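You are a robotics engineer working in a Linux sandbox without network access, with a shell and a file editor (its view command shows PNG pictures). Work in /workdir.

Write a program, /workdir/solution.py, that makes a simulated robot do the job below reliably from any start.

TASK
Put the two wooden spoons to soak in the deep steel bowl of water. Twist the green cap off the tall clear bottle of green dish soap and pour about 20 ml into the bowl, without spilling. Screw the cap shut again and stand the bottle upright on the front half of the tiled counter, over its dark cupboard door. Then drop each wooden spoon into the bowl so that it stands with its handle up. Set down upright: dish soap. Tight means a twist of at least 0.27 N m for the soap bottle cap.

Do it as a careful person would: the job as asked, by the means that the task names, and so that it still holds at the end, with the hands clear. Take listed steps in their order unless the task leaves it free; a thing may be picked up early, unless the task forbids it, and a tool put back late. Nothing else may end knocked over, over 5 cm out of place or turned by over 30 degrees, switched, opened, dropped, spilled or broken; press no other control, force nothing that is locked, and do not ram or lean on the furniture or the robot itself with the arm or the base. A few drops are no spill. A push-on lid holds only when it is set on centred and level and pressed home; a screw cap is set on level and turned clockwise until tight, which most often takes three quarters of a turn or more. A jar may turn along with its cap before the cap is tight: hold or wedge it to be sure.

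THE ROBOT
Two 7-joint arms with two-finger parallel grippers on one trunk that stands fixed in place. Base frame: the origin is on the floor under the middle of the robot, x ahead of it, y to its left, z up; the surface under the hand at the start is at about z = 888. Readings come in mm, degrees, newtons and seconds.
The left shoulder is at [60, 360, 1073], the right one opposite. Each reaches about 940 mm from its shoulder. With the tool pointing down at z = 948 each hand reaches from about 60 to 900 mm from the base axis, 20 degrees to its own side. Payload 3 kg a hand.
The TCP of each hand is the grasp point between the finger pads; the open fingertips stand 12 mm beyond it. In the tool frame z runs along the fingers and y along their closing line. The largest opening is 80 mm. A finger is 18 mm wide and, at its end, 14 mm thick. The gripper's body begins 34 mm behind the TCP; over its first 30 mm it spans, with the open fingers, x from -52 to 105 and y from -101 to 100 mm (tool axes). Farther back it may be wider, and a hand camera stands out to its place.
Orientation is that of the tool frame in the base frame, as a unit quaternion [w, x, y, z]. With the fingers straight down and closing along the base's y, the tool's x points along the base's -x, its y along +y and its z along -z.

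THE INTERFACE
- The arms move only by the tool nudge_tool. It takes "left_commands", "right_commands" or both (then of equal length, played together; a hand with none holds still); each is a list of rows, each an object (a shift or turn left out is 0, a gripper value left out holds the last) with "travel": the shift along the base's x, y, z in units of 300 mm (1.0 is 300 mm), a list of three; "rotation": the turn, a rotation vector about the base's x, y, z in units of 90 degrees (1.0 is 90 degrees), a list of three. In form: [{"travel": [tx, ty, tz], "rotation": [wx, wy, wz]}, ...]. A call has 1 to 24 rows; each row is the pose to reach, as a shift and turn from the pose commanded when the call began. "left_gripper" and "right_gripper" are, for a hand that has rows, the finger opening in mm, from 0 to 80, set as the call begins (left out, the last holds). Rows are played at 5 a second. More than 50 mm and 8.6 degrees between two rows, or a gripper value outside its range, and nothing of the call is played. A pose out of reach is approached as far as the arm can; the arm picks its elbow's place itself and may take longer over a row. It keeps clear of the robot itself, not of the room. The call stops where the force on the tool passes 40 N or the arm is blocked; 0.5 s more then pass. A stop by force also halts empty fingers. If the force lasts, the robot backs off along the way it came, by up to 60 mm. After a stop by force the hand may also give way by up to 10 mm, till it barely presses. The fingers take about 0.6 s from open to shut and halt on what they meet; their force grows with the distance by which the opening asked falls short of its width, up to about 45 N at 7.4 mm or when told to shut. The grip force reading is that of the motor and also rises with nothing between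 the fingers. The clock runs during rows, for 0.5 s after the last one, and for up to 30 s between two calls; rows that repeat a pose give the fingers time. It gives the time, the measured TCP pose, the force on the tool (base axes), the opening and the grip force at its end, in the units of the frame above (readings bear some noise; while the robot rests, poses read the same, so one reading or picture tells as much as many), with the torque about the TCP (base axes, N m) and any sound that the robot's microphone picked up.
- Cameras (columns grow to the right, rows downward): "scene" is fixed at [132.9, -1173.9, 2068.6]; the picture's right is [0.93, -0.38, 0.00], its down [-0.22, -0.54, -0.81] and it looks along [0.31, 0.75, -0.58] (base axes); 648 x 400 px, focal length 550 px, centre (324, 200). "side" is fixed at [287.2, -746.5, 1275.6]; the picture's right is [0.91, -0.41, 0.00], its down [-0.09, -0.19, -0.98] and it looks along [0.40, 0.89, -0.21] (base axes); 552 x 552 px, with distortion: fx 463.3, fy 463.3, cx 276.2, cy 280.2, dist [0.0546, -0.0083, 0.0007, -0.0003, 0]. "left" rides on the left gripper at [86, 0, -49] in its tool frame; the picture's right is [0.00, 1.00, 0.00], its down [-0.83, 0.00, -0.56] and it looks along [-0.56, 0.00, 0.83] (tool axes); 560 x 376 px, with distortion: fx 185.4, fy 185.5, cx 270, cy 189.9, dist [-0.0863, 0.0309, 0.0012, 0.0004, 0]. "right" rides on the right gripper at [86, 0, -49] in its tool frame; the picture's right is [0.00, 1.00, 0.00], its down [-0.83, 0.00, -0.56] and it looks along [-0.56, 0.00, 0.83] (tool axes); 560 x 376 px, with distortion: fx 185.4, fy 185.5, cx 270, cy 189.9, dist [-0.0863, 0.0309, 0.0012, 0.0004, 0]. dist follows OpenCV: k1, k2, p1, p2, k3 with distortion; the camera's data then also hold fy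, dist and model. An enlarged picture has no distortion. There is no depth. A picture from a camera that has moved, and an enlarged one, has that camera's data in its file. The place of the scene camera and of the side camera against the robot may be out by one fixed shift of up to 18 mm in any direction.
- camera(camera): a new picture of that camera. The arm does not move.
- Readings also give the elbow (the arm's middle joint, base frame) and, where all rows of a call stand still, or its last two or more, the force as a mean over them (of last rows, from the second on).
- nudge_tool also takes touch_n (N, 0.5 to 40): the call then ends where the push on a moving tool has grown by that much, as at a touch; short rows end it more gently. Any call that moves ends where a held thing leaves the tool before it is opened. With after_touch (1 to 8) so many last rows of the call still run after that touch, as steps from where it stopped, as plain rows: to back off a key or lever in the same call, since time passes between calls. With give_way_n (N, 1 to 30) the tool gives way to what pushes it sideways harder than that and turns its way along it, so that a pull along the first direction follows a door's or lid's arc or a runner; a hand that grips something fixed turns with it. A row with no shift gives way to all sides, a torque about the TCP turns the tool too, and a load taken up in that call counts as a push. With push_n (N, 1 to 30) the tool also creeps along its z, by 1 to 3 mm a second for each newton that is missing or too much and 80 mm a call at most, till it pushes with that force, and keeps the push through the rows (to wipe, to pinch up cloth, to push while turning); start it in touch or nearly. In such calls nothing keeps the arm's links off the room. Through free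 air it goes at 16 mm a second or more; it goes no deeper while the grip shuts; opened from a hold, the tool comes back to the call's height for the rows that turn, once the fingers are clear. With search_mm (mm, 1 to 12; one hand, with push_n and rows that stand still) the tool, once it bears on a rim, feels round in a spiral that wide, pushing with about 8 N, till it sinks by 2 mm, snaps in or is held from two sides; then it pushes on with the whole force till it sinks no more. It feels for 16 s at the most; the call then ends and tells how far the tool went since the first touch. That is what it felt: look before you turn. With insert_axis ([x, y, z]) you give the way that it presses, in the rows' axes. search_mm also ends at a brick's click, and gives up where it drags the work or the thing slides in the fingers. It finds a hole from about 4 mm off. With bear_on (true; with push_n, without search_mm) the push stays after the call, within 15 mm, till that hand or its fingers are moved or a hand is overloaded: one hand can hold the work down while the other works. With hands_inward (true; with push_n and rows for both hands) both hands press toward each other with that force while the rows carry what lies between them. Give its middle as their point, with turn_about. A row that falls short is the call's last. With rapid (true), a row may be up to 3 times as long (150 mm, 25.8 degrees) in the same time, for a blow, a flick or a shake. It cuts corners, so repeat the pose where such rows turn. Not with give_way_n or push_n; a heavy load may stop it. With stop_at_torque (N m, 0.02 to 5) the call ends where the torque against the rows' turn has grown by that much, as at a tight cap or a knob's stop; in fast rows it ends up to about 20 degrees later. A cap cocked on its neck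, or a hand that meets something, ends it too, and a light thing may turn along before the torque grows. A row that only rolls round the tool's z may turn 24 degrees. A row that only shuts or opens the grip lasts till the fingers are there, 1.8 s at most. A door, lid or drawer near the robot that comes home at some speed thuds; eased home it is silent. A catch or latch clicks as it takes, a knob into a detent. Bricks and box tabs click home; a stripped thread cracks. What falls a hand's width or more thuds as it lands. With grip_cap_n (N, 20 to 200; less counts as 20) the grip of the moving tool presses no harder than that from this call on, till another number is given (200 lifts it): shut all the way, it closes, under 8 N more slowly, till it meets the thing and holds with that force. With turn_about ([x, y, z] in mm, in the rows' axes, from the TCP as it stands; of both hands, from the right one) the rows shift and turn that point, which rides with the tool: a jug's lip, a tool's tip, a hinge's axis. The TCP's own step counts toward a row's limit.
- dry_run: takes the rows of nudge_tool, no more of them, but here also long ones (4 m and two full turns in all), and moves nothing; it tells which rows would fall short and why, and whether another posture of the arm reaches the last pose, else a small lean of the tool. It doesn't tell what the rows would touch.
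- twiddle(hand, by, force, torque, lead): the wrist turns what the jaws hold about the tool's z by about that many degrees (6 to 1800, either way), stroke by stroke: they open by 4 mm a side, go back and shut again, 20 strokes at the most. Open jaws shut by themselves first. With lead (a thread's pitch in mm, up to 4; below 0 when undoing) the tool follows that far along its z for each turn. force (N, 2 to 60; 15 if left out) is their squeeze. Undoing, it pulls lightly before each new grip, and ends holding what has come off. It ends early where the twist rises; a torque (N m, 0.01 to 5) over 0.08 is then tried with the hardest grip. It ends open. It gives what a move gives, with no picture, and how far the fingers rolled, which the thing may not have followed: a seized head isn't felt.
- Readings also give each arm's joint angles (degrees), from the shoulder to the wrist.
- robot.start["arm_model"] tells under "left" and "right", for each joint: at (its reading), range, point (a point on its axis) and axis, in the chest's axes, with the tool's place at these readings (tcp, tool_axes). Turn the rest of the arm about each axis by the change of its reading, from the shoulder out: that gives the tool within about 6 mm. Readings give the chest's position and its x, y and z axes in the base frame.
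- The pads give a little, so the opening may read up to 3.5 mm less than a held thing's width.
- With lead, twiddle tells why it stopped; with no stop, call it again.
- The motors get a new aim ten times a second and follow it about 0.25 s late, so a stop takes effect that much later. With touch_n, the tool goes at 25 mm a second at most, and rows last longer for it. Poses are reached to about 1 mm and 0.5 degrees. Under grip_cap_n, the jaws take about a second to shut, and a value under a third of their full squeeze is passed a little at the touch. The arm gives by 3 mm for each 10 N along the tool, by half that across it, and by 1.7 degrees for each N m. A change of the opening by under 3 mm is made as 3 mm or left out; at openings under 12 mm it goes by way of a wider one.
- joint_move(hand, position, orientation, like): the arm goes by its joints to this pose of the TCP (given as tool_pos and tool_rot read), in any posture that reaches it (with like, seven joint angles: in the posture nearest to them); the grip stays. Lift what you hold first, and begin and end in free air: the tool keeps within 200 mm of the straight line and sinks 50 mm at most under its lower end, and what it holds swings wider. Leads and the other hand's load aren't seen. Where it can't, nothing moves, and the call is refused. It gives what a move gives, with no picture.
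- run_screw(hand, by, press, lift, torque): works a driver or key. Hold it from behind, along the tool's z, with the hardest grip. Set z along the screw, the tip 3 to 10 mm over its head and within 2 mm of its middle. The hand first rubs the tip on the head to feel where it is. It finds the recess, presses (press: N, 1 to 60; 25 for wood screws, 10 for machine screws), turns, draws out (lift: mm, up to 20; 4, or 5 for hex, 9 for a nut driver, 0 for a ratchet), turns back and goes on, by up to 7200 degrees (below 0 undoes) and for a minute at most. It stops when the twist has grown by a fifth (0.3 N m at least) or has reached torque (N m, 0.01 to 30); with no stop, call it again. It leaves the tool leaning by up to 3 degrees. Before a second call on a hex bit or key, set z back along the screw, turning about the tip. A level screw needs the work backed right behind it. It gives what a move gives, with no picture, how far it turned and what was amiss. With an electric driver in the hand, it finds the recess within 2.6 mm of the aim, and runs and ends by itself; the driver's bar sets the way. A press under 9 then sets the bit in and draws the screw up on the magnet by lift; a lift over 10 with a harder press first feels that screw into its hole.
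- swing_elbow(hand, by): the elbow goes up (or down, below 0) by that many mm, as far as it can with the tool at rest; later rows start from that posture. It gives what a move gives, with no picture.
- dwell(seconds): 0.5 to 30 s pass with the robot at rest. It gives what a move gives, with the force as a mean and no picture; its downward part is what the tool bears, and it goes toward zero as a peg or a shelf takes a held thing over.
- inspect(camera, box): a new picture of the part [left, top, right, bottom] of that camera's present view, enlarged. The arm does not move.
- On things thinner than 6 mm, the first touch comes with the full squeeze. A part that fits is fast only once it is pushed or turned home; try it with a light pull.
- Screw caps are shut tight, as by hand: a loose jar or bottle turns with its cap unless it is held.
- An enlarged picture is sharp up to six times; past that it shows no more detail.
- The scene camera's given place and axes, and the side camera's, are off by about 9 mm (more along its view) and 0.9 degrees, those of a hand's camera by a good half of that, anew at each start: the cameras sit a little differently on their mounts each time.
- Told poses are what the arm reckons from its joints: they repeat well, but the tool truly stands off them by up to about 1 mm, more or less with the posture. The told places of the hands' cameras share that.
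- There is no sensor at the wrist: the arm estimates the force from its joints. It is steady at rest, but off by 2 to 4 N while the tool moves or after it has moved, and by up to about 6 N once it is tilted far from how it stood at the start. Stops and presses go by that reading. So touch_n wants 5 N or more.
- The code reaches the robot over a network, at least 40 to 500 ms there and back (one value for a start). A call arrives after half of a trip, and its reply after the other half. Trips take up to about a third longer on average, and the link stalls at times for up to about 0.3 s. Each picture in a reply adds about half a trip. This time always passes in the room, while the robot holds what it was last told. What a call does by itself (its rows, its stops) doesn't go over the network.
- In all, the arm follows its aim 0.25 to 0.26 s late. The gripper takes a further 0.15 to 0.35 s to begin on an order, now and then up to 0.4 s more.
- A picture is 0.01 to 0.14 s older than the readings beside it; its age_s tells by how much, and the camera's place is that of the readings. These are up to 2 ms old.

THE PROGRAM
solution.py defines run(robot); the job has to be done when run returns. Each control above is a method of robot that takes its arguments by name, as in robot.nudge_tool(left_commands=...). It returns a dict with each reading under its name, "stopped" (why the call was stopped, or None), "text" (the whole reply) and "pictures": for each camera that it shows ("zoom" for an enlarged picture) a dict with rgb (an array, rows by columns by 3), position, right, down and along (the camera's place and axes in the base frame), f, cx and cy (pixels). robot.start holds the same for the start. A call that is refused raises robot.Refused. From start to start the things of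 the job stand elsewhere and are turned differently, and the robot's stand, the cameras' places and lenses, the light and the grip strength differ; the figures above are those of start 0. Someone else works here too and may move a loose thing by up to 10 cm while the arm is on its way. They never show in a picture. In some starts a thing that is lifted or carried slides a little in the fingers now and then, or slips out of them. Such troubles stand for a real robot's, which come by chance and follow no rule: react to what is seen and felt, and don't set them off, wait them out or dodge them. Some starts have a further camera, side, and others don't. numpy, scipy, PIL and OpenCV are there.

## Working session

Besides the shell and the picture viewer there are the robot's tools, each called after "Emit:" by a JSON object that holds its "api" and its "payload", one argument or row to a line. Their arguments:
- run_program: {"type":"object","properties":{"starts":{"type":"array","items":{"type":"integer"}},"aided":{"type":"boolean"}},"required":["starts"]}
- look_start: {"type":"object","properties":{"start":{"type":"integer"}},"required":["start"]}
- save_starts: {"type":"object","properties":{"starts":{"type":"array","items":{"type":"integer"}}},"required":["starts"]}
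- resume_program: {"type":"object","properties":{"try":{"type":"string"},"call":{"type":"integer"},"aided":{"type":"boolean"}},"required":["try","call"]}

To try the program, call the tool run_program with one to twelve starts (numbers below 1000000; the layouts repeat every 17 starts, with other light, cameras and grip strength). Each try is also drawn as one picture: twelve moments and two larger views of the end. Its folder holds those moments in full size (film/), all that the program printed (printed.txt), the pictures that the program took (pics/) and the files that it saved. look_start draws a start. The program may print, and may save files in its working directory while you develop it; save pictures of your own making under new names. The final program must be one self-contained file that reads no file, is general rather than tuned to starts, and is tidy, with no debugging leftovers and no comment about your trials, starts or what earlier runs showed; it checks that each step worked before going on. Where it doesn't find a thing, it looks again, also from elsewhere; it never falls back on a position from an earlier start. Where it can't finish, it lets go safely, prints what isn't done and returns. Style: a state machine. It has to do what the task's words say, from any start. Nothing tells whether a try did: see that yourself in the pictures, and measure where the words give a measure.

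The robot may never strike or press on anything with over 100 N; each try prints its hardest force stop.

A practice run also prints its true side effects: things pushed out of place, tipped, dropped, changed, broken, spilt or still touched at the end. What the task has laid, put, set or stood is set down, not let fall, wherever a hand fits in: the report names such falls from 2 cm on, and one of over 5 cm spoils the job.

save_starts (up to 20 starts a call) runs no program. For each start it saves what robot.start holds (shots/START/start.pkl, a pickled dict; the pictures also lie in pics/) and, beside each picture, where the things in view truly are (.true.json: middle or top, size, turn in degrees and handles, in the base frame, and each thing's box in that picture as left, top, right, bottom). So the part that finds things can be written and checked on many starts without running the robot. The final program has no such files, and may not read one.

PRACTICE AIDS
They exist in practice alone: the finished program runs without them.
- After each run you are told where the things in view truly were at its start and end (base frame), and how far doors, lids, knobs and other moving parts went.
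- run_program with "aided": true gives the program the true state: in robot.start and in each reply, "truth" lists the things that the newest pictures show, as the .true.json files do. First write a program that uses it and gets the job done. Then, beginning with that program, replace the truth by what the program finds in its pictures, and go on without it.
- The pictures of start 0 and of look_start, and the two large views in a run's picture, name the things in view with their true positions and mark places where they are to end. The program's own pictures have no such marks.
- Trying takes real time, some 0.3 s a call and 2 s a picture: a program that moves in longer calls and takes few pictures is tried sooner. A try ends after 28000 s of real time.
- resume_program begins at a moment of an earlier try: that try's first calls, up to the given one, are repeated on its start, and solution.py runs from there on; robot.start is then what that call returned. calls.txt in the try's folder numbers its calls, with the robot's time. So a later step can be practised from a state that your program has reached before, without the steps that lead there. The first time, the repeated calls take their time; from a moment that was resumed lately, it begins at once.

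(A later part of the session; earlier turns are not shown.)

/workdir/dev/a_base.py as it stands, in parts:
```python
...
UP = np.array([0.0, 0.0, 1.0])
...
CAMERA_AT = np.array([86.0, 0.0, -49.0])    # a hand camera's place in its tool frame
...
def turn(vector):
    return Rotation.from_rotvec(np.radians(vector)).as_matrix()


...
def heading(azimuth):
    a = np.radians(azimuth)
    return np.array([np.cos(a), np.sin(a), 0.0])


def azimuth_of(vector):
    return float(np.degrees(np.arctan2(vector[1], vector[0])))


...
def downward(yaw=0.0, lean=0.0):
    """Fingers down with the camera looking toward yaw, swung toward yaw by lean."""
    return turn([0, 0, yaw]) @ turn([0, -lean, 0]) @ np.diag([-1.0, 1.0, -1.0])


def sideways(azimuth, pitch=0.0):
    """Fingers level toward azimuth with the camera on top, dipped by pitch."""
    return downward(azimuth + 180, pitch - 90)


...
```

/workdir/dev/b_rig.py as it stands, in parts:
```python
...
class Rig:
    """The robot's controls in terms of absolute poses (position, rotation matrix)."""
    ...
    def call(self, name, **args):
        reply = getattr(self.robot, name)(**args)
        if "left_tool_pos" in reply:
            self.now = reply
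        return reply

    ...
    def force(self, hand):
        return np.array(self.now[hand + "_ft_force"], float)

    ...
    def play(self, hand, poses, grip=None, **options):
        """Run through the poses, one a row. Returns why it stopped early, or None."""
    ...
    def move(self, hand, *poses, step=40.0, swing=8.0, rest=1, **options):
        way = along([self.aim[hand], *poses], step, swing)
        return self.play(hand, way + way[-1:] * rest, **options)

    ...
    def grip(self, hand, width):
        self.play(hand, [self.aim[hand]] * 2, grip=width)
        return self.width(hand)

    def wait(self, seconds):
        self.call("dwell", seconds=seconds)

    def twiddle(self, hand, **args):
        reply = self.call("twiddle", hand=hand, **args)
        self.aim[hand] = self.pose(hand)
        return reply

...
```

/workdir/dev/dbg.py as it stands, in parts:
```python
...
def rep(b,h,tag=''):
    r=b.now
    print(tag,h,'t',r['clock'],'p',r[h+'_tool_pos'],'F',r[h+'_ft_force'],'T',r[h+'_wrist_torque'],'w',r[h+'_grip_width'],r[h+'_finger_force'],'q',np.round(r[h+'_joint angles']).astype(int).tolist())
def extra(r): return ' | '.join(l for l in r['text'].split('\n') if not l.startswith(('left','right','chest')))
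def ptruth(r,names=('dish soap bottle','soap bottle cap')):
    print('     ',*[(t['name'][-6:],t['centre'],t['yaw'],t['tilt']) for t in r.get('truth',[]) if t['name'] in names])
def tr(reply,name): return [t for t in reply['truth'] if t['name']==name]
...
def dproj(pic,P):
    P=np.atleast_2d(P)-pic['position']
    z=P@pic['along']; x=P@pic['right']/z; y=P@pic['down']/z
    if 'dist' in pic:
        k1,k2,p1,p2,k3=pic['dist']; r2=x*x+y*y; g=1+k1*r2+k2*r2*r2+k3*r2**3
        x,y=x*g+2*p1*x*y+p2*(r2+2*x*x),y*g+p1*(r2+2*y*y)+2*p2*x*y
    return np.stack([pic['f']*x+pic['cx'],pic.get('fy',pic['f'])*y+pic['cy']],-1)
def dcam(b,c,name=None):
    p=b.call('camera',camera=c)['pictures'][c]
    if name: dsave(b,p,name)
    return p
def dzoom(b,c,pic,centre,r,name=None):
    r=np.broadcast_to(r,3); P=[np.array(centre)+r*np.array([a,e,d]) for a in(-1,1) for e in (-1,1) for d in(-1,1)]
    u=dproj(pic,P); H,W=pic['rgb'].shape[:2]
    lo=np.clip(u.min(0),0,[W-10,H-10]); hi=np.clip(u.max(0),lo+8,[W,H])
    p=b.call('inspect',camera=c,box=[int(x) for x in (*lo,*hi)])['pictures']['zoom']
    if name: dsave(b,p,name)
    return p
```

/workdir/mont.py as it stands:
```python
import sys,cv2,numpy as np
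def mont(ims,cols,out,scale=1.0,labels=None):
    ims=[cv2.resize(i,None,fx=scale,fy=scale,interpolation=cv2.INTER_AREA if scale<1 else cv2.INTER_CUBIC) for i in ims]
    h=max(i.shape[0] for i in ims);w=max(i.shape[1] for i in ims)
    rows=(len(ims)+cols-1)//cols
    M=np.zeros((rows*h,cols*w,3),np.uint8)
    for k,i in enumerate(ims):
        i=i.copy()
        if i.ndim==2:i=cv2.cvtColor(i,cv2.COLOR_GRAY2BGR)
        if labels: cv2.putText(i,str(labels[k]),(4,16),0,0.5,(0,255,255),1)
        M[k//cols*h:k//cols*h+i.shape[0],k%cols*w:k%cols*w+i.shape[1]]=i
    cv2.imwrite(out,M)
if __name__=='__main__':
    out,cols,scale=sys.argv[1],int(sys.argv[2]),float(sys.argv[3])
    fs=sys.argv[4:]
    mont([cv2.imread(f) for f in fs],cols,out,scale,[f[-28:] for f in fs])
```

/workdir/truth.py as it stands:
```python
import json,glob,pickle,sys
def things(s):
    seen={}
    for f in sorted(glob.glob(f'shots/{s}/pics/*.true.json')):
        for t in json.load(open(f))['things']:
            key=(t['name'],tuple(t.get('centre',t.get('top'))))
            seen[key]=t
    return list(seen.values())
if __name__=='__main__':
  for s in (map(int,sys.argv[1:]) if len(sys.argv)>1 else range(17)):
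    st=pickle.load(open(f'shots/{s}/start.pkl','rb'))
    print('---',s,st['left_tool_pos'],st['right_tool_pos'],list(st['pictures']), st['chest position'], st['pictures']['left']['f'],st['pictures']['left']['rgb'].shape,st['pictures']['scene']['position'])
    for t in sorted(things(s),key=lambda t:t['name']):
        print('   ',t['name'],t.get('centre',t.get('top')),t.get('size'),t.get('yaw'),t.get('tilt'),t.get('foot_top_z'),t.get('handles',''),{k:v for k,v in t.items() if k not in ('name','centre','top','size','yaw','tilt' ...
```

Emit:
{"api": "resume_program", "payload": {
  "try": "runs/005_start0",
  "call": 19,
  "aided": true
}}

```text
start 0: the program ran to its end; ended at 348 s after 106 calls; force stops 0; side effects: dish soap is still touched; dish soap/cap is still touched; picture: runs/007_start0/film.png
truly, at the start (base frame, mm): dish soap bottle middle [631.0, 208.0, 1019.0], turned 1.0 degrees; mixer bowl middle [738.0, -188.0, 835.0], turned -90.0 degrees; tiled counter top [630.0, 200.0, 888.0], turned -90.0 degrees; wooden spoon middle [514.0, 32.0, 896.0], turned -91.0 degrees; wooden spoon middle [867.0, 113.0, 896.0], turned -3.0 degrees; soap bottle cap middle [631.0, 208.0, 1148.0], turned 1.0 degrees
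truly, at the end (base frame, mm): dish soap bottle middle [631.0, 209.0, 1023.0], turned 70.0 degrees; mixer bowl middle [735.0, -188.0, 835.0], turned -88.0 degrees; tiled counter top [630.0, 200.0, 888.0], turned -90.0 degrees; wooden spoon middle [514.0, 32.0, 896.0], turned -91.0 degrees; wooden spoon middle [867.0, 113.0, 896.0], turned -3.0 degrees; soap bottle cap middle [479.0, 263.0, 1035.0], turned -20.0 degrees; almond milk bottle middle [818.0, 318.0, 1000.0], turned -90.0 degrees; bottle cap middle [818.0, 318.0, 1118.0], turned -90.0 degrees; hand gel bottle middle [905.0, 214.0, 980.0], turned -50.0 degrees; hand soap bottle middle [971.0, 278.0, 1008.0], turned 170.0 degrees; bottle brush middle [971.0, 348.0, 1052.0], turned -90.0 degrees; small jar middle [971.0, 348.0, 953.0], turned -90.0 degrees; hand soap pump middle [970.0, 273.0, 1157.0], slid to -0.0 (shut 0.0, open 13.0); hand sink hot tap middle [879.0, -110.0, 947.0], turned to 0.0 degrees (shut 0.0, open 90.0); small water jug middle [711.0, 618.0, 915.0], turned 60.0 degrees
truly, parts that move: hand soap pump slides from 0 (shut) to 13 (open) mm: -0 at the start, -0 to -0 on the way, -0 at the end; hand sink hot tap turns from 0 (shut) to 90 (open) degrees: 0 at the start, 0 to 0 on the way, 0 at the end; hand sink cold tap turns from 0 (shut) to 90 (open) degrees: 0 at the start, 0 to 0 on the way, 0 at the end
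right hand would fall short: row 2 (row 2: the arm is stretched; short by 418.0 mm and 0.0 degrees; no clear posture reaches the last pose from here) ['stopped', 'text', 'right hand would fall short', 'truth', 'pictures']
 left t 66.2 p [482.6, 261.4, 1109.4] F [0.4, 1.9, 0.7] T [-0.21, 0.01, 0.13] w 30.4 45.0 q [14, -24, -1, 139, 0, 60, -6]
 left t 68.7 p [458.7, 270.6, 1006.2] F [1.8, 0.6, 1.6] T [-0.05, 0.25, 0.19] w 30.4 45.4 q [18, -28, -6, 169, 5, 9, -13]
 left t 70.8 p [478.5, 263.6, 1037.0] F [1.9, 1.5, 0.1] T [-0.15, 0.36, -0.11] w 30.4 45.3 q [15, -26, -3, 158, 3, 29, -10]
None right t 76.6 p [720.5, -356.5, 996.7] F [1.8, 0.9, -2.9] T [-0.23, 0.34, 0.04] w 38.6 44.6 q [0, 23, 1, 98, -3, 59, 92]
1 98 3 tilt 97.70 None clock: 82.9
      ('bottle', [631.0, 209.0, 1021.0], 70.0, 0) ('r bowl', [737.0, -188.0, 835.0], -90.0, 8)
2 100 3 tilt 100.06 None clock: 103.1
3 100 10 tilt 99.82 None clock: 130.2
4 101 3 tilt 100.87 None clock: 150.3
5 102 3 tilt 101.85 None clock: 170.6
      ('bottle', [631.0, 208.0, 1021.0], 70.0, 0) ('r bowl', [737.0, -188.0, 835.0], -89.0, 8)
6 103 3 tilt 102.91 None clock: 190.9
7 104 3 tilt 104.06 None clock: 211.2
8 104 10 tilt 104.22 None clock: 238.6
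9 105 3 tilt 104.78 None clock: 258.8
      ('bottle', [631.0, 209.0, 1022.0], 70.0, 1) ('r bowl', [735.0, -188.0, 835.0], -88.0, 9)
10 106 3 tilt 105.94 None clock: 279.2
11 107 3 tilt 106.91 None clock: 299.3
12 108 3 tilt 107.90 None clock: 319.4
13 110 3 tilt 109.87 None clock: 339.6
      ('bottle', [631.0, 209.0, 1023.0], 70.0, 1) ('r bowl', [735.0, -188.0, 835.0], -88.0, 9)
 right t 347.9 p [628.6, 200.4, 989.2] F [0.9, -2.9, -3.1] T [0.13, -0.19, 0.0] w 38.9 44.5 q [3, 50, 47, 91, 126, 33, 10]
```

```bash
cd /workdir; d=runs/007_start0; python3 mont.py v/m1.png 4 0.8 $d/m45.png $d/m20.png $d/m{0,1,2,3,4,5,6,7,8,9,10,11,12,13}.png
```

```text
(no output)
```

View /workdir/v/m1.png

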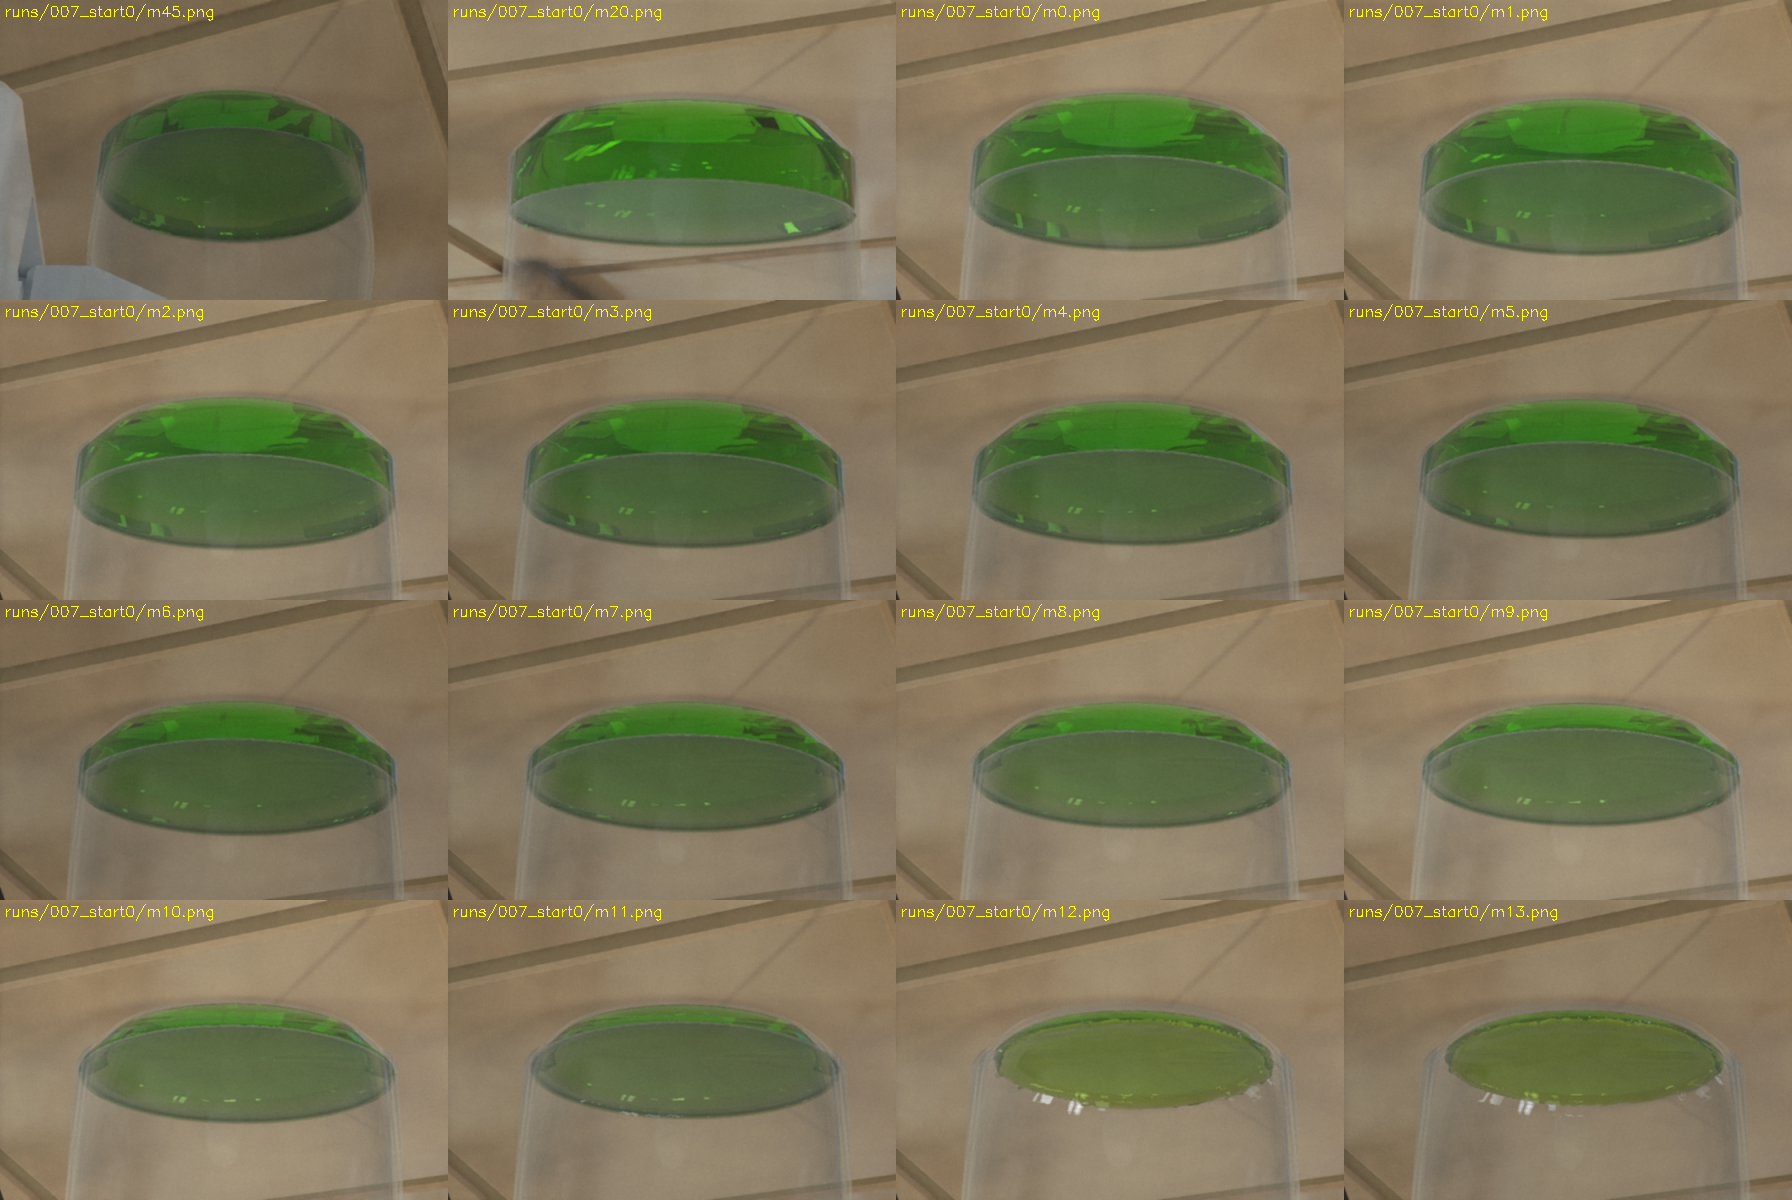

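```bash
cd /workdir; cat > dev/t4.py <<'E'
exec(open('dev/a_base.py').read()); exec(open('dev/dbg.py').read())
Zi=[1.2,10,50];Ai=[32,39.5,40]
def vol(h):
    z=np.linspace(1.2,h,200); return np.trapezoid(np.pi*.61*np.interp(z,Zi,Ai)**2,z)/1000
def fit(pic,B,az,thr=0.2):
    im=cv2.GaussianBlur(pic['rgb'].astype(np.float32),(0,0),1.0)+4
    g=np.log(im[...,1]/im[...,0]); g-=np.median(g)
    m=g>thr
    lab,n=ndimage.label(m); k=np.argmax(np.bincount(lab.ravel())[1:])+1
    m=ndimage.binary_fill_holes(lab==k); m=ndimage.binary_opening(m,iterations=2)
    up=cv2.resize(np.where(ndimage.binary_dilation(m,iterations=2),g,0).astype(np.float32),None,fx=4,fy=4,interpolation=cv2.INTER_LINEAR)>thr
    c=max(cv2.findContours(up.astype(np.uint8),cv2.RETR_EXTERNAL,cv2.CHAIN_APPROX_NONE)[0],key=len)[:,0]
    pts=(c+.5)/4-.5
    a=np.radians(np.arange(0,360,7.5)); N=np.stack([np.cos(a),np.sin(a)])
    S=(pts@N).max(0)
    t=np.radians(np.arange(0,360,4.))
    def model(x):
        u=heading(az+x[4]); v=heading(az+x[4]+90)
        ring=np.cos(t)[:,None]*u+.61*np.sin(t)[:,None]*v
        h=x[2]; zs=[1.2,min(10,h),h]
        P=np.concatenate([(ring*np.interp(z,Zi,Ai)+UP*z)*x[3] for z in zs])+B+x[0]*u+x[1]*UP
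        return (dproj(pic,P)@N).max(0)
    r=optimize.least_squares(lambda x:model(x)-S,[0,0,15,1,0],loss='soft_l1',f_scale=0.5)
    return r.x,np.abs(r.fun).mean()
if __name__=='__main__':
  d='runs/007_start0/'
  for nm,th in zip(['45','20']+list(range(14)),[0,0,0,98,100,100,101,102,103,104,104,105,106,107,108,110]):
    pic,r=pickle.load(open(d+'m%s.pkl'%nm,'rb'))
    x,e=fit(pic,np.array([631,208,888.]),70); x2,e2=fit(pic,np.array([631,208,888.]),70,0.13)
    print(nm,th,x,'%.2f V=%.1f  | %.1f %.2f'%(e,vol(x[2]),vol(x2[2]),e2))
E
python3 dev/t4.py
```

```text
45 0 [-0.44  1.11 22.37  0.98 -0.72] 2.19 V=58.8  | 59.4 1.46
20 0 [-1.04  1.16 22.45  0.95 -0.06] 2.55 V=59.0  | 57.9 1.88
0 0 [-0.81  1.52 21.5   0.97 -1.23] 2.58 V=56.1  | 56.4 1.58
1 98 [ 0.1   2.29 21.17  0.97 -1.49] 2.54 V=55.2  | 55.2 1.58
2 100 [-0.39  1.81 19.9   0.97 -1.08] 2.42 V=51.3  | 51.0 1.45
3 100 [-0.19  2.29 19.09  0.97 -1.34] 2.43 V=48.9  | 48.8 1.41
4 101 [-0.05  2.87 17.73  0.97 -1.45] 2.32 V=44.8  | 44.9 1.41
5 102 [-0.13  2.37 16.11  0.98 -1.7 ] 2.28 V=39.9  | 40.0 1.47
6 103 [ 0.19  2.94 14.62  0.98 -1.6 ] 2.27 V=35.5  | 35.8 1.26
7 104 [ 0.35  3.12 13.29  0.97 -1.57] 2.20 V=31.5  | 31.9 1.35
8 104 [-0.07  3.22 12.1   0.98 -1.67] 2.28 V=27.9  | 28.3 1.24
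9 105 [ 0.24  4.86  6.47  1.05 -1.28] 2.13 V=11.9  | 25.8 1.16
10 106 [-0.18  1.64 11.91  0.87  0.76] 2.39 V=27.3  | 22.7 0.65
11 107 [ 0.6   1.68 11.42  0.84  0.31] 2.86 V=25.9  | 16.5 0.51
12 108 [ 1.45  5.71  3.13  0.97 -4.89] 2.24 V=4.0  | 7.7 0.91
13 110 [ 2.14  5.81  3.16  0.98 -5.36] 1.78 V=4.1  | 5.7 0.66
```

```bash
cd /workdir
cat > dev/e6.py <<'E'
def run(robot):
    b=Rig(robot)
    B=np.array([631,208,888.])
    home=b.aim['right']; capoff=b.aim['left']
    lip=np.array([162,0,20.])
    def obs(el,rng=300):
        R=downward(-20,max(0,50-el))
        return B+[0,0,15]-heading(-20)*rng*np.cos(np.radians(el))+UP*rng*np.sin(np.radians(el))-R@CAMERA_AT,R
    b.move('left',(B+[0,0,320],capoff[1]),(obs(45,350)[0]+[0,0,100],downward(-20)))
    b.move('left',obs(30,300),rest=3); pic=dcam(b,'left'); dzoom(b,'left',pic,B+[0,0,12],[35,40,15],'m0')
    L=np.array([640,40,970.])
    def pose(th,L=L):
        R=sideways(90,th); return L-R@lip,R
    way=[(home[0]+UP*50,home[1]),pose(20,L+[-20,40,250]),pose(55,L+[-20,30,150]),pose(80,L+[0,0,40]),pose(92)]
    for k,(th,T) in enumerate([(103,6)]):
        s=b.move('right',*way); 
        s=b.play('right',[pose(a) for a in np.linspace(92,th,9)[1:]]+[pose(th)]*2)
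        for i in range(6):
            b.wait(1); rep(b,'right')
        b.play('right',[pose(a) for a in np.linspace(th,92,4)[1:]])
        b.move('right',*way[::-1],(home[0]+UP*8,home[1])); b.move('right',home,step=4,rest=3)
        dzoom(b,'left',pic,B+[0,0,12],[35,40,15],'m%d'%(k+1))
    b.move('left',(obs(45,350)[0]+[0,0,200],downward(-20)),(B+[0,0,320],downward(70)),(B+[0,0,290],downward(70)),rest=3); rep(b,'left')
    for z in (280,276,273,271,270,269,268,267,266,265,264,263):
        b.move('left',(B+[0,0,z],downward(70)),rest=2); rep(b,'left',z)
        if b.force('left')[2]>7: break
    ptruth(b.call('camera',camera='left'))
    for a in range(30,250,30):
        p,R=b.aim['left']
        r=b.move('left',(p-[0,0,.3],turn([0,0,-30])@R),rest=2); rep(b,'left',a); ptruth(b.call('camera',camera='left'))
    r=b.twiddle('left',by=720,force=45,torque=0.45,lead=3.3); print(extra(r)); rep(b,'left'); ptruth(b.call('camera',camera='left'))
E
cat dev/a_base.py dev/b_rig.py dev/dbg.py dev/e6.py > solution.py
```

```text
(no output)
```

Emit:
{"api": "resume_program", "payload": {
  "try": "runs/005_start0",
  "call": 19,
  "aided": true
}}

```text
start 0: the program ran to its end; ended at 151 s after 48 calls; force stops 0; side effects: spilled 14 ml or g; dish soap is still touched; something was spilt; picture: runs/008_start0/film.png
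truly, at the start (base frame, mm): dish soap bottle middle [631.0, 208.0, 1019.0], turned 1.0 degrees; mixer bowl middle [738.0, -188.0, 835.0], turned -90.0 degrees; tiled counter top [630.0, 200.0, 888.0], turned -90.0 degrees; wooden spoon middle [514.0, 32.0, 896.0], turned -91.0 degrees; wooden spoon middle [867.0, 113.0, 896.0], turned -3.0 degrees; soap bottle cap middle [631.0, 208.0, 1148.0], turned 1.0 degrees
truly, at the end (base frame, mm): dish soap bottle middle [631.0, 208.0, 1021.0], turned 70.0 degrees; mixer bowl middle [738.0, -188.0, 835.0], turned -90.0 degrees; tiled counter top [630.0, 200.0, 888.0], turned -90.0 degrees; wooden spoon middle [514.0, 32.0, 896.0], turned -91.0 degrees; wooden spoon middle [867.0, 113.0, 896.0], turned -3.0 degrees; soap bottle cap middle [631.0, 209.0, 1150.0], turned 158.0 degrees; bottle cap middle [818.0, 318.0, 1118.0], turned -90.0 degrees; almond milk bottle middle [818.0, 318.0, 1000.0], turned -90.0 degrees; hand gel bottle middle [905.0, 214.0, 980.0], turned -50.0 degrees; hand soap pump middle [970.0, 273.0, 1157.0], slid to -0.0 (shut 0.0, open 13.0); hand soap bottle middle [971.0, 278.0, 1008.0], turned 170.0 degrees; bottle brush middle [971.0, 348.0, 1052.0], turned -90.0 degrees; small jar middle [971.0, 348.0, 953.0], turned -90.0 degrees; hand sink hot tap middle [879.0, -110.0, 947.0], turned to 0.0 degrees (shut 0.0, open 90.0); small water jug middle [711.0, 618.0, 915.0], turned 60.0 degrees
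truly, parts that move: hand soap pump slides from 0 (shut) to 13 (open) mm: -0 at the start, -0 to -0 on the way, -0 at the end; hand sink hot tap turns from 0 (shut) to 90 (open) degrees: 0 at the start, 0 to 0 on the way, 0 at the end; hand sink cold tap turns from 0 (shut) to 90 (open) degrees: 0 at the start, 0 to 0 on the way, 0 at the end
153.5] F [1.6, 0.4, 3.3] T [0.01, -0.12, 0.29] w 30.4 44.6 q [10, 5, 6, 100, 0, 75, 85]
264 left t 110.6 p [631.5, 208.2, 1153.6] F [1.3, 0.5, 4.2] T [0.01, -0.11, 0.3] w 30.4 45.1 q [10, 5, 6, 100, 0, 75, 85]
263 left t 111.8 p [631.4, 208.3, 1153.1] F [2.4, 0.6, 6.3] T [-0.09, 0.05, 0.31] w 30.4 44.9 q [9, 5, 6, 100, 0, 75, 85]
      ('bottle', [631.0, 208.0, 1019.0], 70.0, 0) ('le cap', [631.0, 208.0, 1152.0], 70.0, 0)
30 left t 113.9 p [631.4, 208.2, 1153.0] F [2.7, -0.1, 5.7] T [-0.15, 0.02, 0.17] w 30.4 45.0 q [8, 5, 7, 100, 0, 75, 55]
      ('bottle', [631.0, 208.0, 1020.0], 70.0, 0) ('le cap', [631.0, 208.0, 1151.0], 40.0, 0)
60 left t 116.0 p [631.2, 208.2, 1152.7] F [1.3, 0.6, 5.2] T [-0.1, -0.03, 0.2] w 30.4 45.0 q [7, 5, 8, 100, 0, 75, 25]
      ('bottle', [631.0, 208.0, 1020.0], 70.0, 0) ('le cap', [631.0, 208.0, 1151.0], 10.0, 0)
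90 left t 118.1 p [631.4, 207.5, 1152.4] F [0.9, 0.8, 4.4] T [-0.3, 0.0, 0.26] w 30.4 45.1 q [6, 6, 9, 100, -1, 75, -4]
      ('bottle', [631.0, 208.0, 1020.0], 70.0, 0) ('le cap', [632.0, 208.0, 1151.0], -20.0, 0)
120 left t 120.1 p [631.3, 208.0, 1151.9] F [0.0, 1.2, 6.2] T [-0.05, 0.09, 0.27] w 30.4 45.2 q [5, 5, 10, 100, -1, 75, -34]
      ('bottle', [632.0, 208.0, 1019.0], 70.0, 0) ('le cap', [631.0, 208.0, 1150.0], -50.0, 0)
150 left t 122.1 p [631.4, 208.0, 1151.3] F [1.3, 1.0, 7.0] T [-0.1, 0.18, 0.29] w 30.4 45.2 q [4, 5, 11, 100, -1, 75, -64]
      ('bottle', [632.0, 208.0, 1020.0], 70.0, 0) ('le cap', [631.0, 208.0, 1150.0], -80.0, 0)
180 left t 124.2 p [631.5, 208.5, 1150.9] F [0.3, 1.1, 6.1] T [-0.11, 0.22, 0.2] w 30.4 44.6 q [3, 5, 12, 100, -1, 75, -94]
      ('bottle', [632.0, 208.0, 1019.0], 70.0, 0) ('le cap', [631.0, 209.0, 1150.0], -110.0, 0)
210 left t 126.2 p [631.2, 208.5, 1150.9] F [1.6, -0.3, 7.6] T [0.14, 0.3, 0.23] w 30.4 44.7 q [2, 5, 13, 100, -1, 75, -124]
      ('bottle', [631.0, 208.0, 1019.0], 70.0, 0) ('le cap', [631.0, 208.0, 1149.0], -140.0, 0)
240 left t 128.3 p [631.4, 208.2, 1150.6] F [0.8, 0.0, 5.2] T [-0.06, -0.03, 0.16] w 30.4 44.8 q [2, 6, 14, 100, -2, 75, -154]
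      ('bottle', [631.0, 208.0, 1019.0], 70.0, 0) ('le cap', [631.0, 208.0, 1149.0], -170.0, 0)
clock: 150.5 | fingers rolled: 12.0 | strokes: 2 | stopped: the twist at the wrist rose to the torque asked for
 left t 150.5 p [631.2, 208.3, 1150.9] F [2.4, 0.7, 1.1] T [-0.05, 0.33, 0.27] w 47.5 0.0 q [7, 5, 9, 101, -1, 74, -4]
      ('bottle', [631.0, 208.0, 1021.0], 70.0, 0) ('le cap', [631.0, 209.0, 1150.0], 158.0, 0)
```

```bash
cd /workdir; d=runs/008_start0; cut -c1-150 $d/printed.txt | head -20; python3 - <<'E'
import sys; sys.path.insert(0,'dev')
from t4 import *
for nm in (0,1):
    pic,r=pickle.load(open('runs/008_start0/m%s.pkl'%nm,'rb'))
    for thr in (0.2,0.13,0.1):
        x,e=fit(pic,np.array([631,208,888.]),70,thr); print(nm,thr,x,e,vol(x[2]))
E
python3 mont.py v/m1.png 2 1 $d/m0.png $d/m1.png
```

```text
 right t 75.6 p [640.3, -113.3, 1026.6] F [1.4, 0.6, -1.3] T [-0.14, 0.44, 0.34] w 38.6 44.9 q [37, 20, -12, 98, -8, 68, 119]
 right t 77.3 p [640.3, -113.3, 1026.6] F [1.4, 0.6, -1.3] T [-0.16, 0.43, 0.36] w 38.6 44.9 q [37, 20, -12, 98, -8, 68, 119]
 right t 78.9 p [640.3, -113.3, 1026.6] F [1.4, 0.6, -1.3] T [-0.17, 0.44, 0.37] w 38.6 44.4 q [37, 20, -12, 98, -8, 68, 119]
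 right t 80.6 p [640.3, -113.3, 1026.6] F [1.3, 0.6, -1.2] T [-0.17, 0.43, 0.38] w 38.6 44.9 q [37, 20, -12, 98, -8, 68, 119]
 right t 82.2 p [640.3, -113.3, 1026.6] F [1.4, 0.7, -1.2] T [-0.15, 0.42, 0.37] w 38.6 45.6 q [37, 20, -12, 98, -8, 68, 119]
 right t 83.8 p [640.3, -113.3, 1026.6] F [1.4, 0.6, -1.2] T [-0.16, 0.44, 0.37] w 38.6 45.0 q [37, 20, -12, 98, -8, 68, 119]
 left t 96.9 p [631.0, 208.2, 1178.3] F [1.1, 1.1, 3.0] T [-0.12, 0.09, 0.19] w 30.4 44.8 q [9, 5, 6, 96, 0, 79, 85]
280 left t 98.1 p [631.0, 208.1, 1168.3] F [0.8, 0.4, 2.1] T [0.01, -0.01, 0.25] w 30.4 44.7 q [9, 5, 6, 98, 0, 77, 85]
276 left t 99.3 p [630.8, 207.9, 1164.0] F [2.1, 1.1, 1.3] T [-0.12, 0.13, 0.23] w 30.4 45.5 q [9, 5, 6, 98, 0, 77, 85]
273 left t 100.6 p [630.7, 208.3, 1160.8] F [2.2, 1.5, 2.1] T [-0.07, 0.25, 0.32] w 30.4 45.1 q [9, 5, 6, 99, 0, 76, 85]
271 left t 101.8 p [630.9, 208.1, 1159.0] F [2.0, 1.3, 1.3] T [-0.16, 0.07, 0.43] w 30.4 45.2 q [9, 5, 6, 99, 0, 76, 85]
270 left t 103.2 p [630.8, 208.0, 1158.0] F [2.4, 1.1, 0.7] T [-0.14, 0.15, 0.42] w 30.4 44.6 q [9, 5, 6, 99, 0, 76, 85]
269 left t 104.4 p [630.9, 208.0, 1156.8] F [1.9, 0.4, 0.3] T [-0.02, 0.14, 0.33] w 30.4 45.2 q [9, 5, 6, 99, 0, 76, 85]
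268 left t 105.6 p [631.2, 208.0, 1156.1] F [2.0, 0.4, 0.3] T [0.0, 0.16, 0.32] w 30.4 44.8 q [9, 5, 6, 99, 0, 76, 85]
267 left t 106.9 p [630.9, 207.9, 1154.9] F [1.7, 1.3, 0.9] T [-0.12, 0.12, 0.33] w 30.4 44.9 q [9, 5, 6, 100, 0, 75, 85]
266 left t 108.1 p [631.0, 208.2, 1154.0] F [1.8, 0.9, 1.5] T [-0.02, -0.18, 0.32] w 30.4 45.2 q [10, 5, 6, 100, 0, 75, 85]
265 left t 109.4 p [631.3, 208.2, 1153.5] F [1.6, 0.4, 3.3] T [0.01, -0.12, 0.29] w 30.4 44.6 q [10, 5, 6, 100, 0, 75, 85]
264 left t 110.6 p [631.5, 208.2, 1153.6] F [1.3, 0.5, 4.2] T [0.01, -0.11, 0.3] w 30.4 45.1 q [10, 5, 6, 100, 0, 75, 85]
263 left t 111.8 p [631.4, 208.3, 1153.1] F [2.4, 0.6, 6.3] T [-0.09, 0.05, 0.31] w 30.4 44.9 q [9, 5, 6, 100, 0, 75, 85]
      ('bottle', [631.0, 208.0, 1019.0], 70.0, 0) ('le cap', [631.0, 208.0, 1152.0], 70.0, 0)
0 0.2 [-0.68  1.82 21.52  0.97 -1.3 ] 2.484977538925851 56.20060650287583
0 0.13 [-0.78  1.73 21.61  0.99 -1.21] 1.515376941634998 56.47538017124971
0 0.1 [-0.78  1.69 21.64  0.99 -1.23] 1.2745715346318025 56.574573018685996
1 0.2 [-0.81  2.89 16.91  0.97 -1.11] 2.302587869001209 42.35115977854532
1 0.13 [-0.86  2.84 16.98  0.99 -1.29] 1.2989123326128542 42.55860751807092
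1 0.1 [-0.9   2.81 17.05  0.99 -1.28] 1.0379849169784832 42.74629463580519
```

View /workdir/v/m1.png

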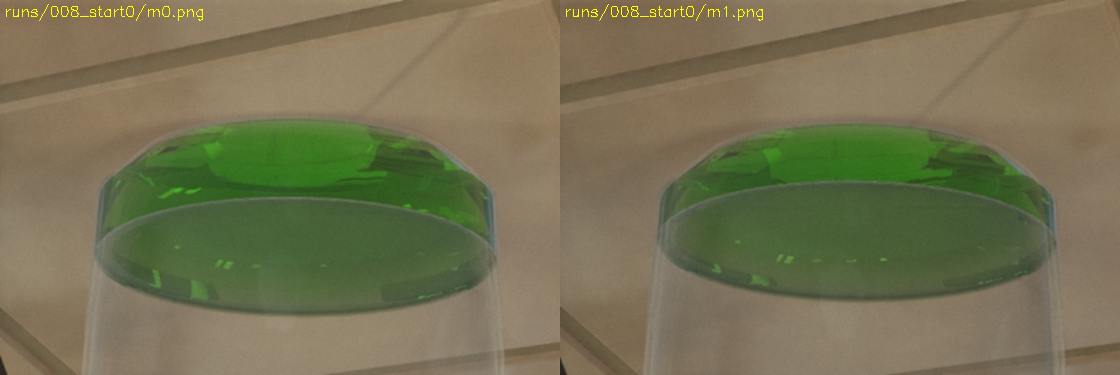

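```bash
cd /workdir
tail -3 runs/008_start0/calls.txt; cat > dev/e7.py <<'E'
def run(robot):
    b=Rig(robot)
    b.move('left',(b.aim['left'][0],downward(-22)),rest=2); b.grip('left',0); rep(b,'left')
    def step(a):
        p,R=b.aim['left']; b.move('left',(p,turn([0,0,-a])@R),rest=2)
        r=b.call('camera',camera='left'); c=tr(r,'soap bottle cap')[0]; t=tr(r,'dish soap bottle')[0]
        print(a,'yaw %.1f'%azimuth_of(-b.pose('left')[1][:,0]),'Tz',b.now['left_wrist_torque'][2],'right',b.now['right_wrist_torque'][2],'cap',c['yaw'],'bottle',t['yaw'],extra(b.now))
    for a in [-2,-2,-3,-5,-8,-8,-8,8,8,5,5,5,3,3,3,3,3,3,3,3,3,3,3,3,3,5,5,5,5]: step(a)
E
cat dev/a_base.py dev/b_rig.py dev/dbg.py dev/e7.py > solution.py
```

```text
65 128.4 s camera
66 150.5 s twiddle
67 150.6 s camera
```

Emit:
{"api": "resume_program", "payload": {
  "try": "runs/008_start0",
  "call": 66,
  "aided": true
}}

```text
start 0: the program ran to its end; ended at 197 s after 60 calls; force stops 0; side effects: spilled 14 ml or g; dish soap is still touched; dish soap/cap is still touched; something was spilt; picture: runs/009_start0/film.png
truly, at the start (base frame, mm): dish soap bottle middle [631.0, 208.0, 1019.0], turned 1.0 degrees; mixer bowl middle [738.0, -188.0, 835.0], turned -90.0 degrees; tiled counter top [630.0, 200.0, 888.0], turned -90.0 degrees; wooden spoon middle [514.0, 32.0, 896.0], turned -91.0 degrees; wooden spoon middle [867.0, 113.0, 896.0], turned -3.0 degrees; soap bottle cap middle [631.0, 208.0, 1148.0], turned 1.0 degrees
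truly, at the end (base frame, mm): dish soap bottle middle [632.0, 207.0, 1020.0], turned 68.0 degrees; mixer bowl middle [738.0, -188.0, 835.0], turned -90.0 degrees; wooden spoon middle [514.0, 32.0, 896.0], turned -91.0 degrees; wooden spoon middle [867.0, 113.0, 896.0], turned -3.0 degrees; soap bottle cap middle [632.0, 207.0, 1149.0], turned 156.0 degrees; bottle cap middle [818.0, 318.0, 1118.0], turned -90.0 degrees; almond milk bottle middle [818.0, 318.0, 1000.0], turned -90.0 degrees; hand gel bottle middle [905.0, 214.0, 980.0], turned -50.0 degrees; hand soap pump middle [970.0, 273.0, 1157.0], slid to -0.0 (shut 0.0, open 13.0); hand soap bottle middle [971.0, 278.0, 1008.0], turned 170.0 degrees; bottle brush middle [971.0, 348.0, 1052.0], turned -90.0 degrees; small jar middle [971.0, 348.0, 953.0], turned -90.0 degrees; hand sink hot tap middle [879.0, -110.0, 947.0], turned to 0.0 degrees (shut 0.0, open 90.0); small water jug middle [711.0, 618.0, 915.0], turned 60.0 degrees
truly, parts that move: hand soap pump slides from 0 (shut) to 13 (open) mm: -0 at the start, -0 to -0 on the way, -0 at the end; hand sink hot tap turns from 0 (shut) to 90 (open) degrees: 0 at the start, 0 to 0 on the way, 0 at the end; hand sink cold tap turns from 0 (shut) to 90 (open) degrees: 0 at the start, 0 to 0 on the way, 0 at the end
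 left t 153.7 p [631.5, 208.2, 1150.7] F [1.2, -0.1, 0.8] T [0.03, 0.22, 0.19] w 30.4 44.8 q [7, 5, 9, 100, -1, 75, -6]
-2 yaw -21.1 Tz -0.25 right 0.43 cap 159.0 bottle 70.0 clock: 155.0
-2 yaw -19.3 Tz -0.32 right 0.51 cap 161.0 bottle 70.0 clock: 156.6
-3 yaw -16.2 Tz -0.31 right 0.53 cap 164.0 bottle 70.0 clock: 158.0
-5 yaw -10.9 Tz -0.28 right 0.35 cap 169.0 bottle 70.0 clock: 159.4
-8 yaw -2.7 Tz -0.03 right 0.18 cap 177.0 bottle 70.0 clock: 161.1
-8 yaw 5.7 Tz 0.05 right -0.1 cap -174.0 bottle 70.0 clock: 162.7
-8 yaw 13.4 Tz 0.18 right -0.09 cap -166.0 bottle 70.0 clock: 164.4
8 yaw 6.0 Tz 0.14 right -0.1 cap -174.0 bottle 70.0 clock: 166.0
8 yaw -1.8 Tz 0.38 right -0.38 cap 178.0 bottle 70.0 clock: 167.5
5 yaw -6.8 Tz 0.51 right -0.48 cap 173.0 bottle 70.0 clock: 168.9
5 yaw -11.3 Tz 0.58 right -0.52 cap 169.0 bottle 70.0 clock: 170.4
5 yaw -16.4 Tz 0.63 right -0.6 cap 164.0 bottle 70.0 clock: 171.9
3 yaw -19.3 Tz 0.68 right -0.62 cap 161.0 bottle 70.0 clock: 173.3
3 yaw -22.1 Tz 0.66 right -0.61 cap 158.0 bottle 70.0 clock: 174.8
3 yaw -24.6 Tz 1.19 right -0.94 cap 156.0 bottle 68.0 clock: 176.3
3 yaw -27.2 Tz 1.32 right -0.97 cap 155.0 bottle 68.0 clock: 177.8
3 yaw -30.4 Tz 1.01 right -0.91 cap 156.0 bottle 69.0 clock: 179.2
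3 yaw -33.8 Tz 0.96 right -0.75 cap 156.0 bottle 69.0 clock: 180.7
3 yaw -36.6 Tz 1.0 right -0.64 cap 156.0 bottle 69.0 clock: 182.2
3 yaw -39.9 Tz 0.68 right -0.67 cap 156.0 bottle 69.0 clock: 183.6
3 yaw -43.1 Tz 0.65 right -0.57 cap 157.0 bottle 69.0 clock: 185.1
3 yaw -46.3 Tz 0.64 right -0.48 cap 156.0 bottle 69.0 clock: 186.5
3 yaw -48.7 Tz 0.91 right -0.75 cap 156.0 bottle 68.0 clock: 188.0
3 yaw -51.3 Tz 1.2 right -1.21 cap 156.0 bottle 68.0 clock: 189.6
3 yaw -54.0 Tz 1.13 right -1.23 cap 156.0 bottle 68.0 clock: 191.0
5 yaw -60.0 Tz 0.96 right -0.89 cap 156.0 bottle 69.0 clock: 192.4
5 yaw -65.3 Tz 0.78 right -0.77 cap 156.0 bottle 69.0 clock: 193.9
5 yaw -70.3 Tz 0.69 right -0.96 cap 156.0 bottle 69.0 clock: 195.3
5 yaw -74.9 Tz 0.95 right -1.03 cap 156.0 bottle 68.0 clock: 196.8
```

```bash
cd /workdir
cat > dev/t5.py <<'E'
exec(open('dev/a_base.py').read()); exec(open('dev/dbg.py').read())
import sys; sys.path.insert(0,'.')
from truth import things
from mont import mont
def rect(pic,G,xr,yr,res,z=888):
    X,Y=np.meshgrid(np.arange(xr[1],xr[0],-res),np.arange(yr[1],yr[0],-res),indexing='ij')
    P=np.stack([X+G[0],Y+G[1],X*0+z],-1)
    m=dproj(pic,P.reshape(-1,3)).reshape(*X.shape,2).astype(np.float32)
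    return cv2.remap(pic['rgb'],m[...,0],m[...,1],cv2.INTER_CUBIC)
if __name__=='__main__':
  out=[]
  for cams in (['right'],['scene']):
    st=[]
    for s in range(17):
        S=pickle.load(open(f'shots/{s}/start.pkl','rb')); G=[t for t in things(s) if t['name']=='tiled counter'][0]['top']
        for c in cams:
            im=rect(S['pictures'][c],G,(-300,500),(-750,300),1.1).astype(np.float32); im[im.sum(2)==0]=np.nan; st.append(im)
    im=np.nan_to_num(np.nanmedian(st,0)).astype(np.uint8)[:,:,::-1].copy()
    for x in range(-250,500,50):
        cv2.putText(im,str(x),(2,int((500-x)/1.1)+4),0,.4,(0,255,255))
        for y in range(-700,300,50): cv2.circle(im,(int((300-y)/1.1),int((500-x)/1.1)),1,(0,255,255),-1)
    for y in range(-700,300,100): cv2.putText(im,str(y),(int((300-y)/1.1)-12,12),0,.4,(0,255,255))
    out.append(im)
  mont(out,2,'v/m1.png')
E
python3 dev/t5.py 2>&1 | grep -v Warn
```

```text
(no output)
```

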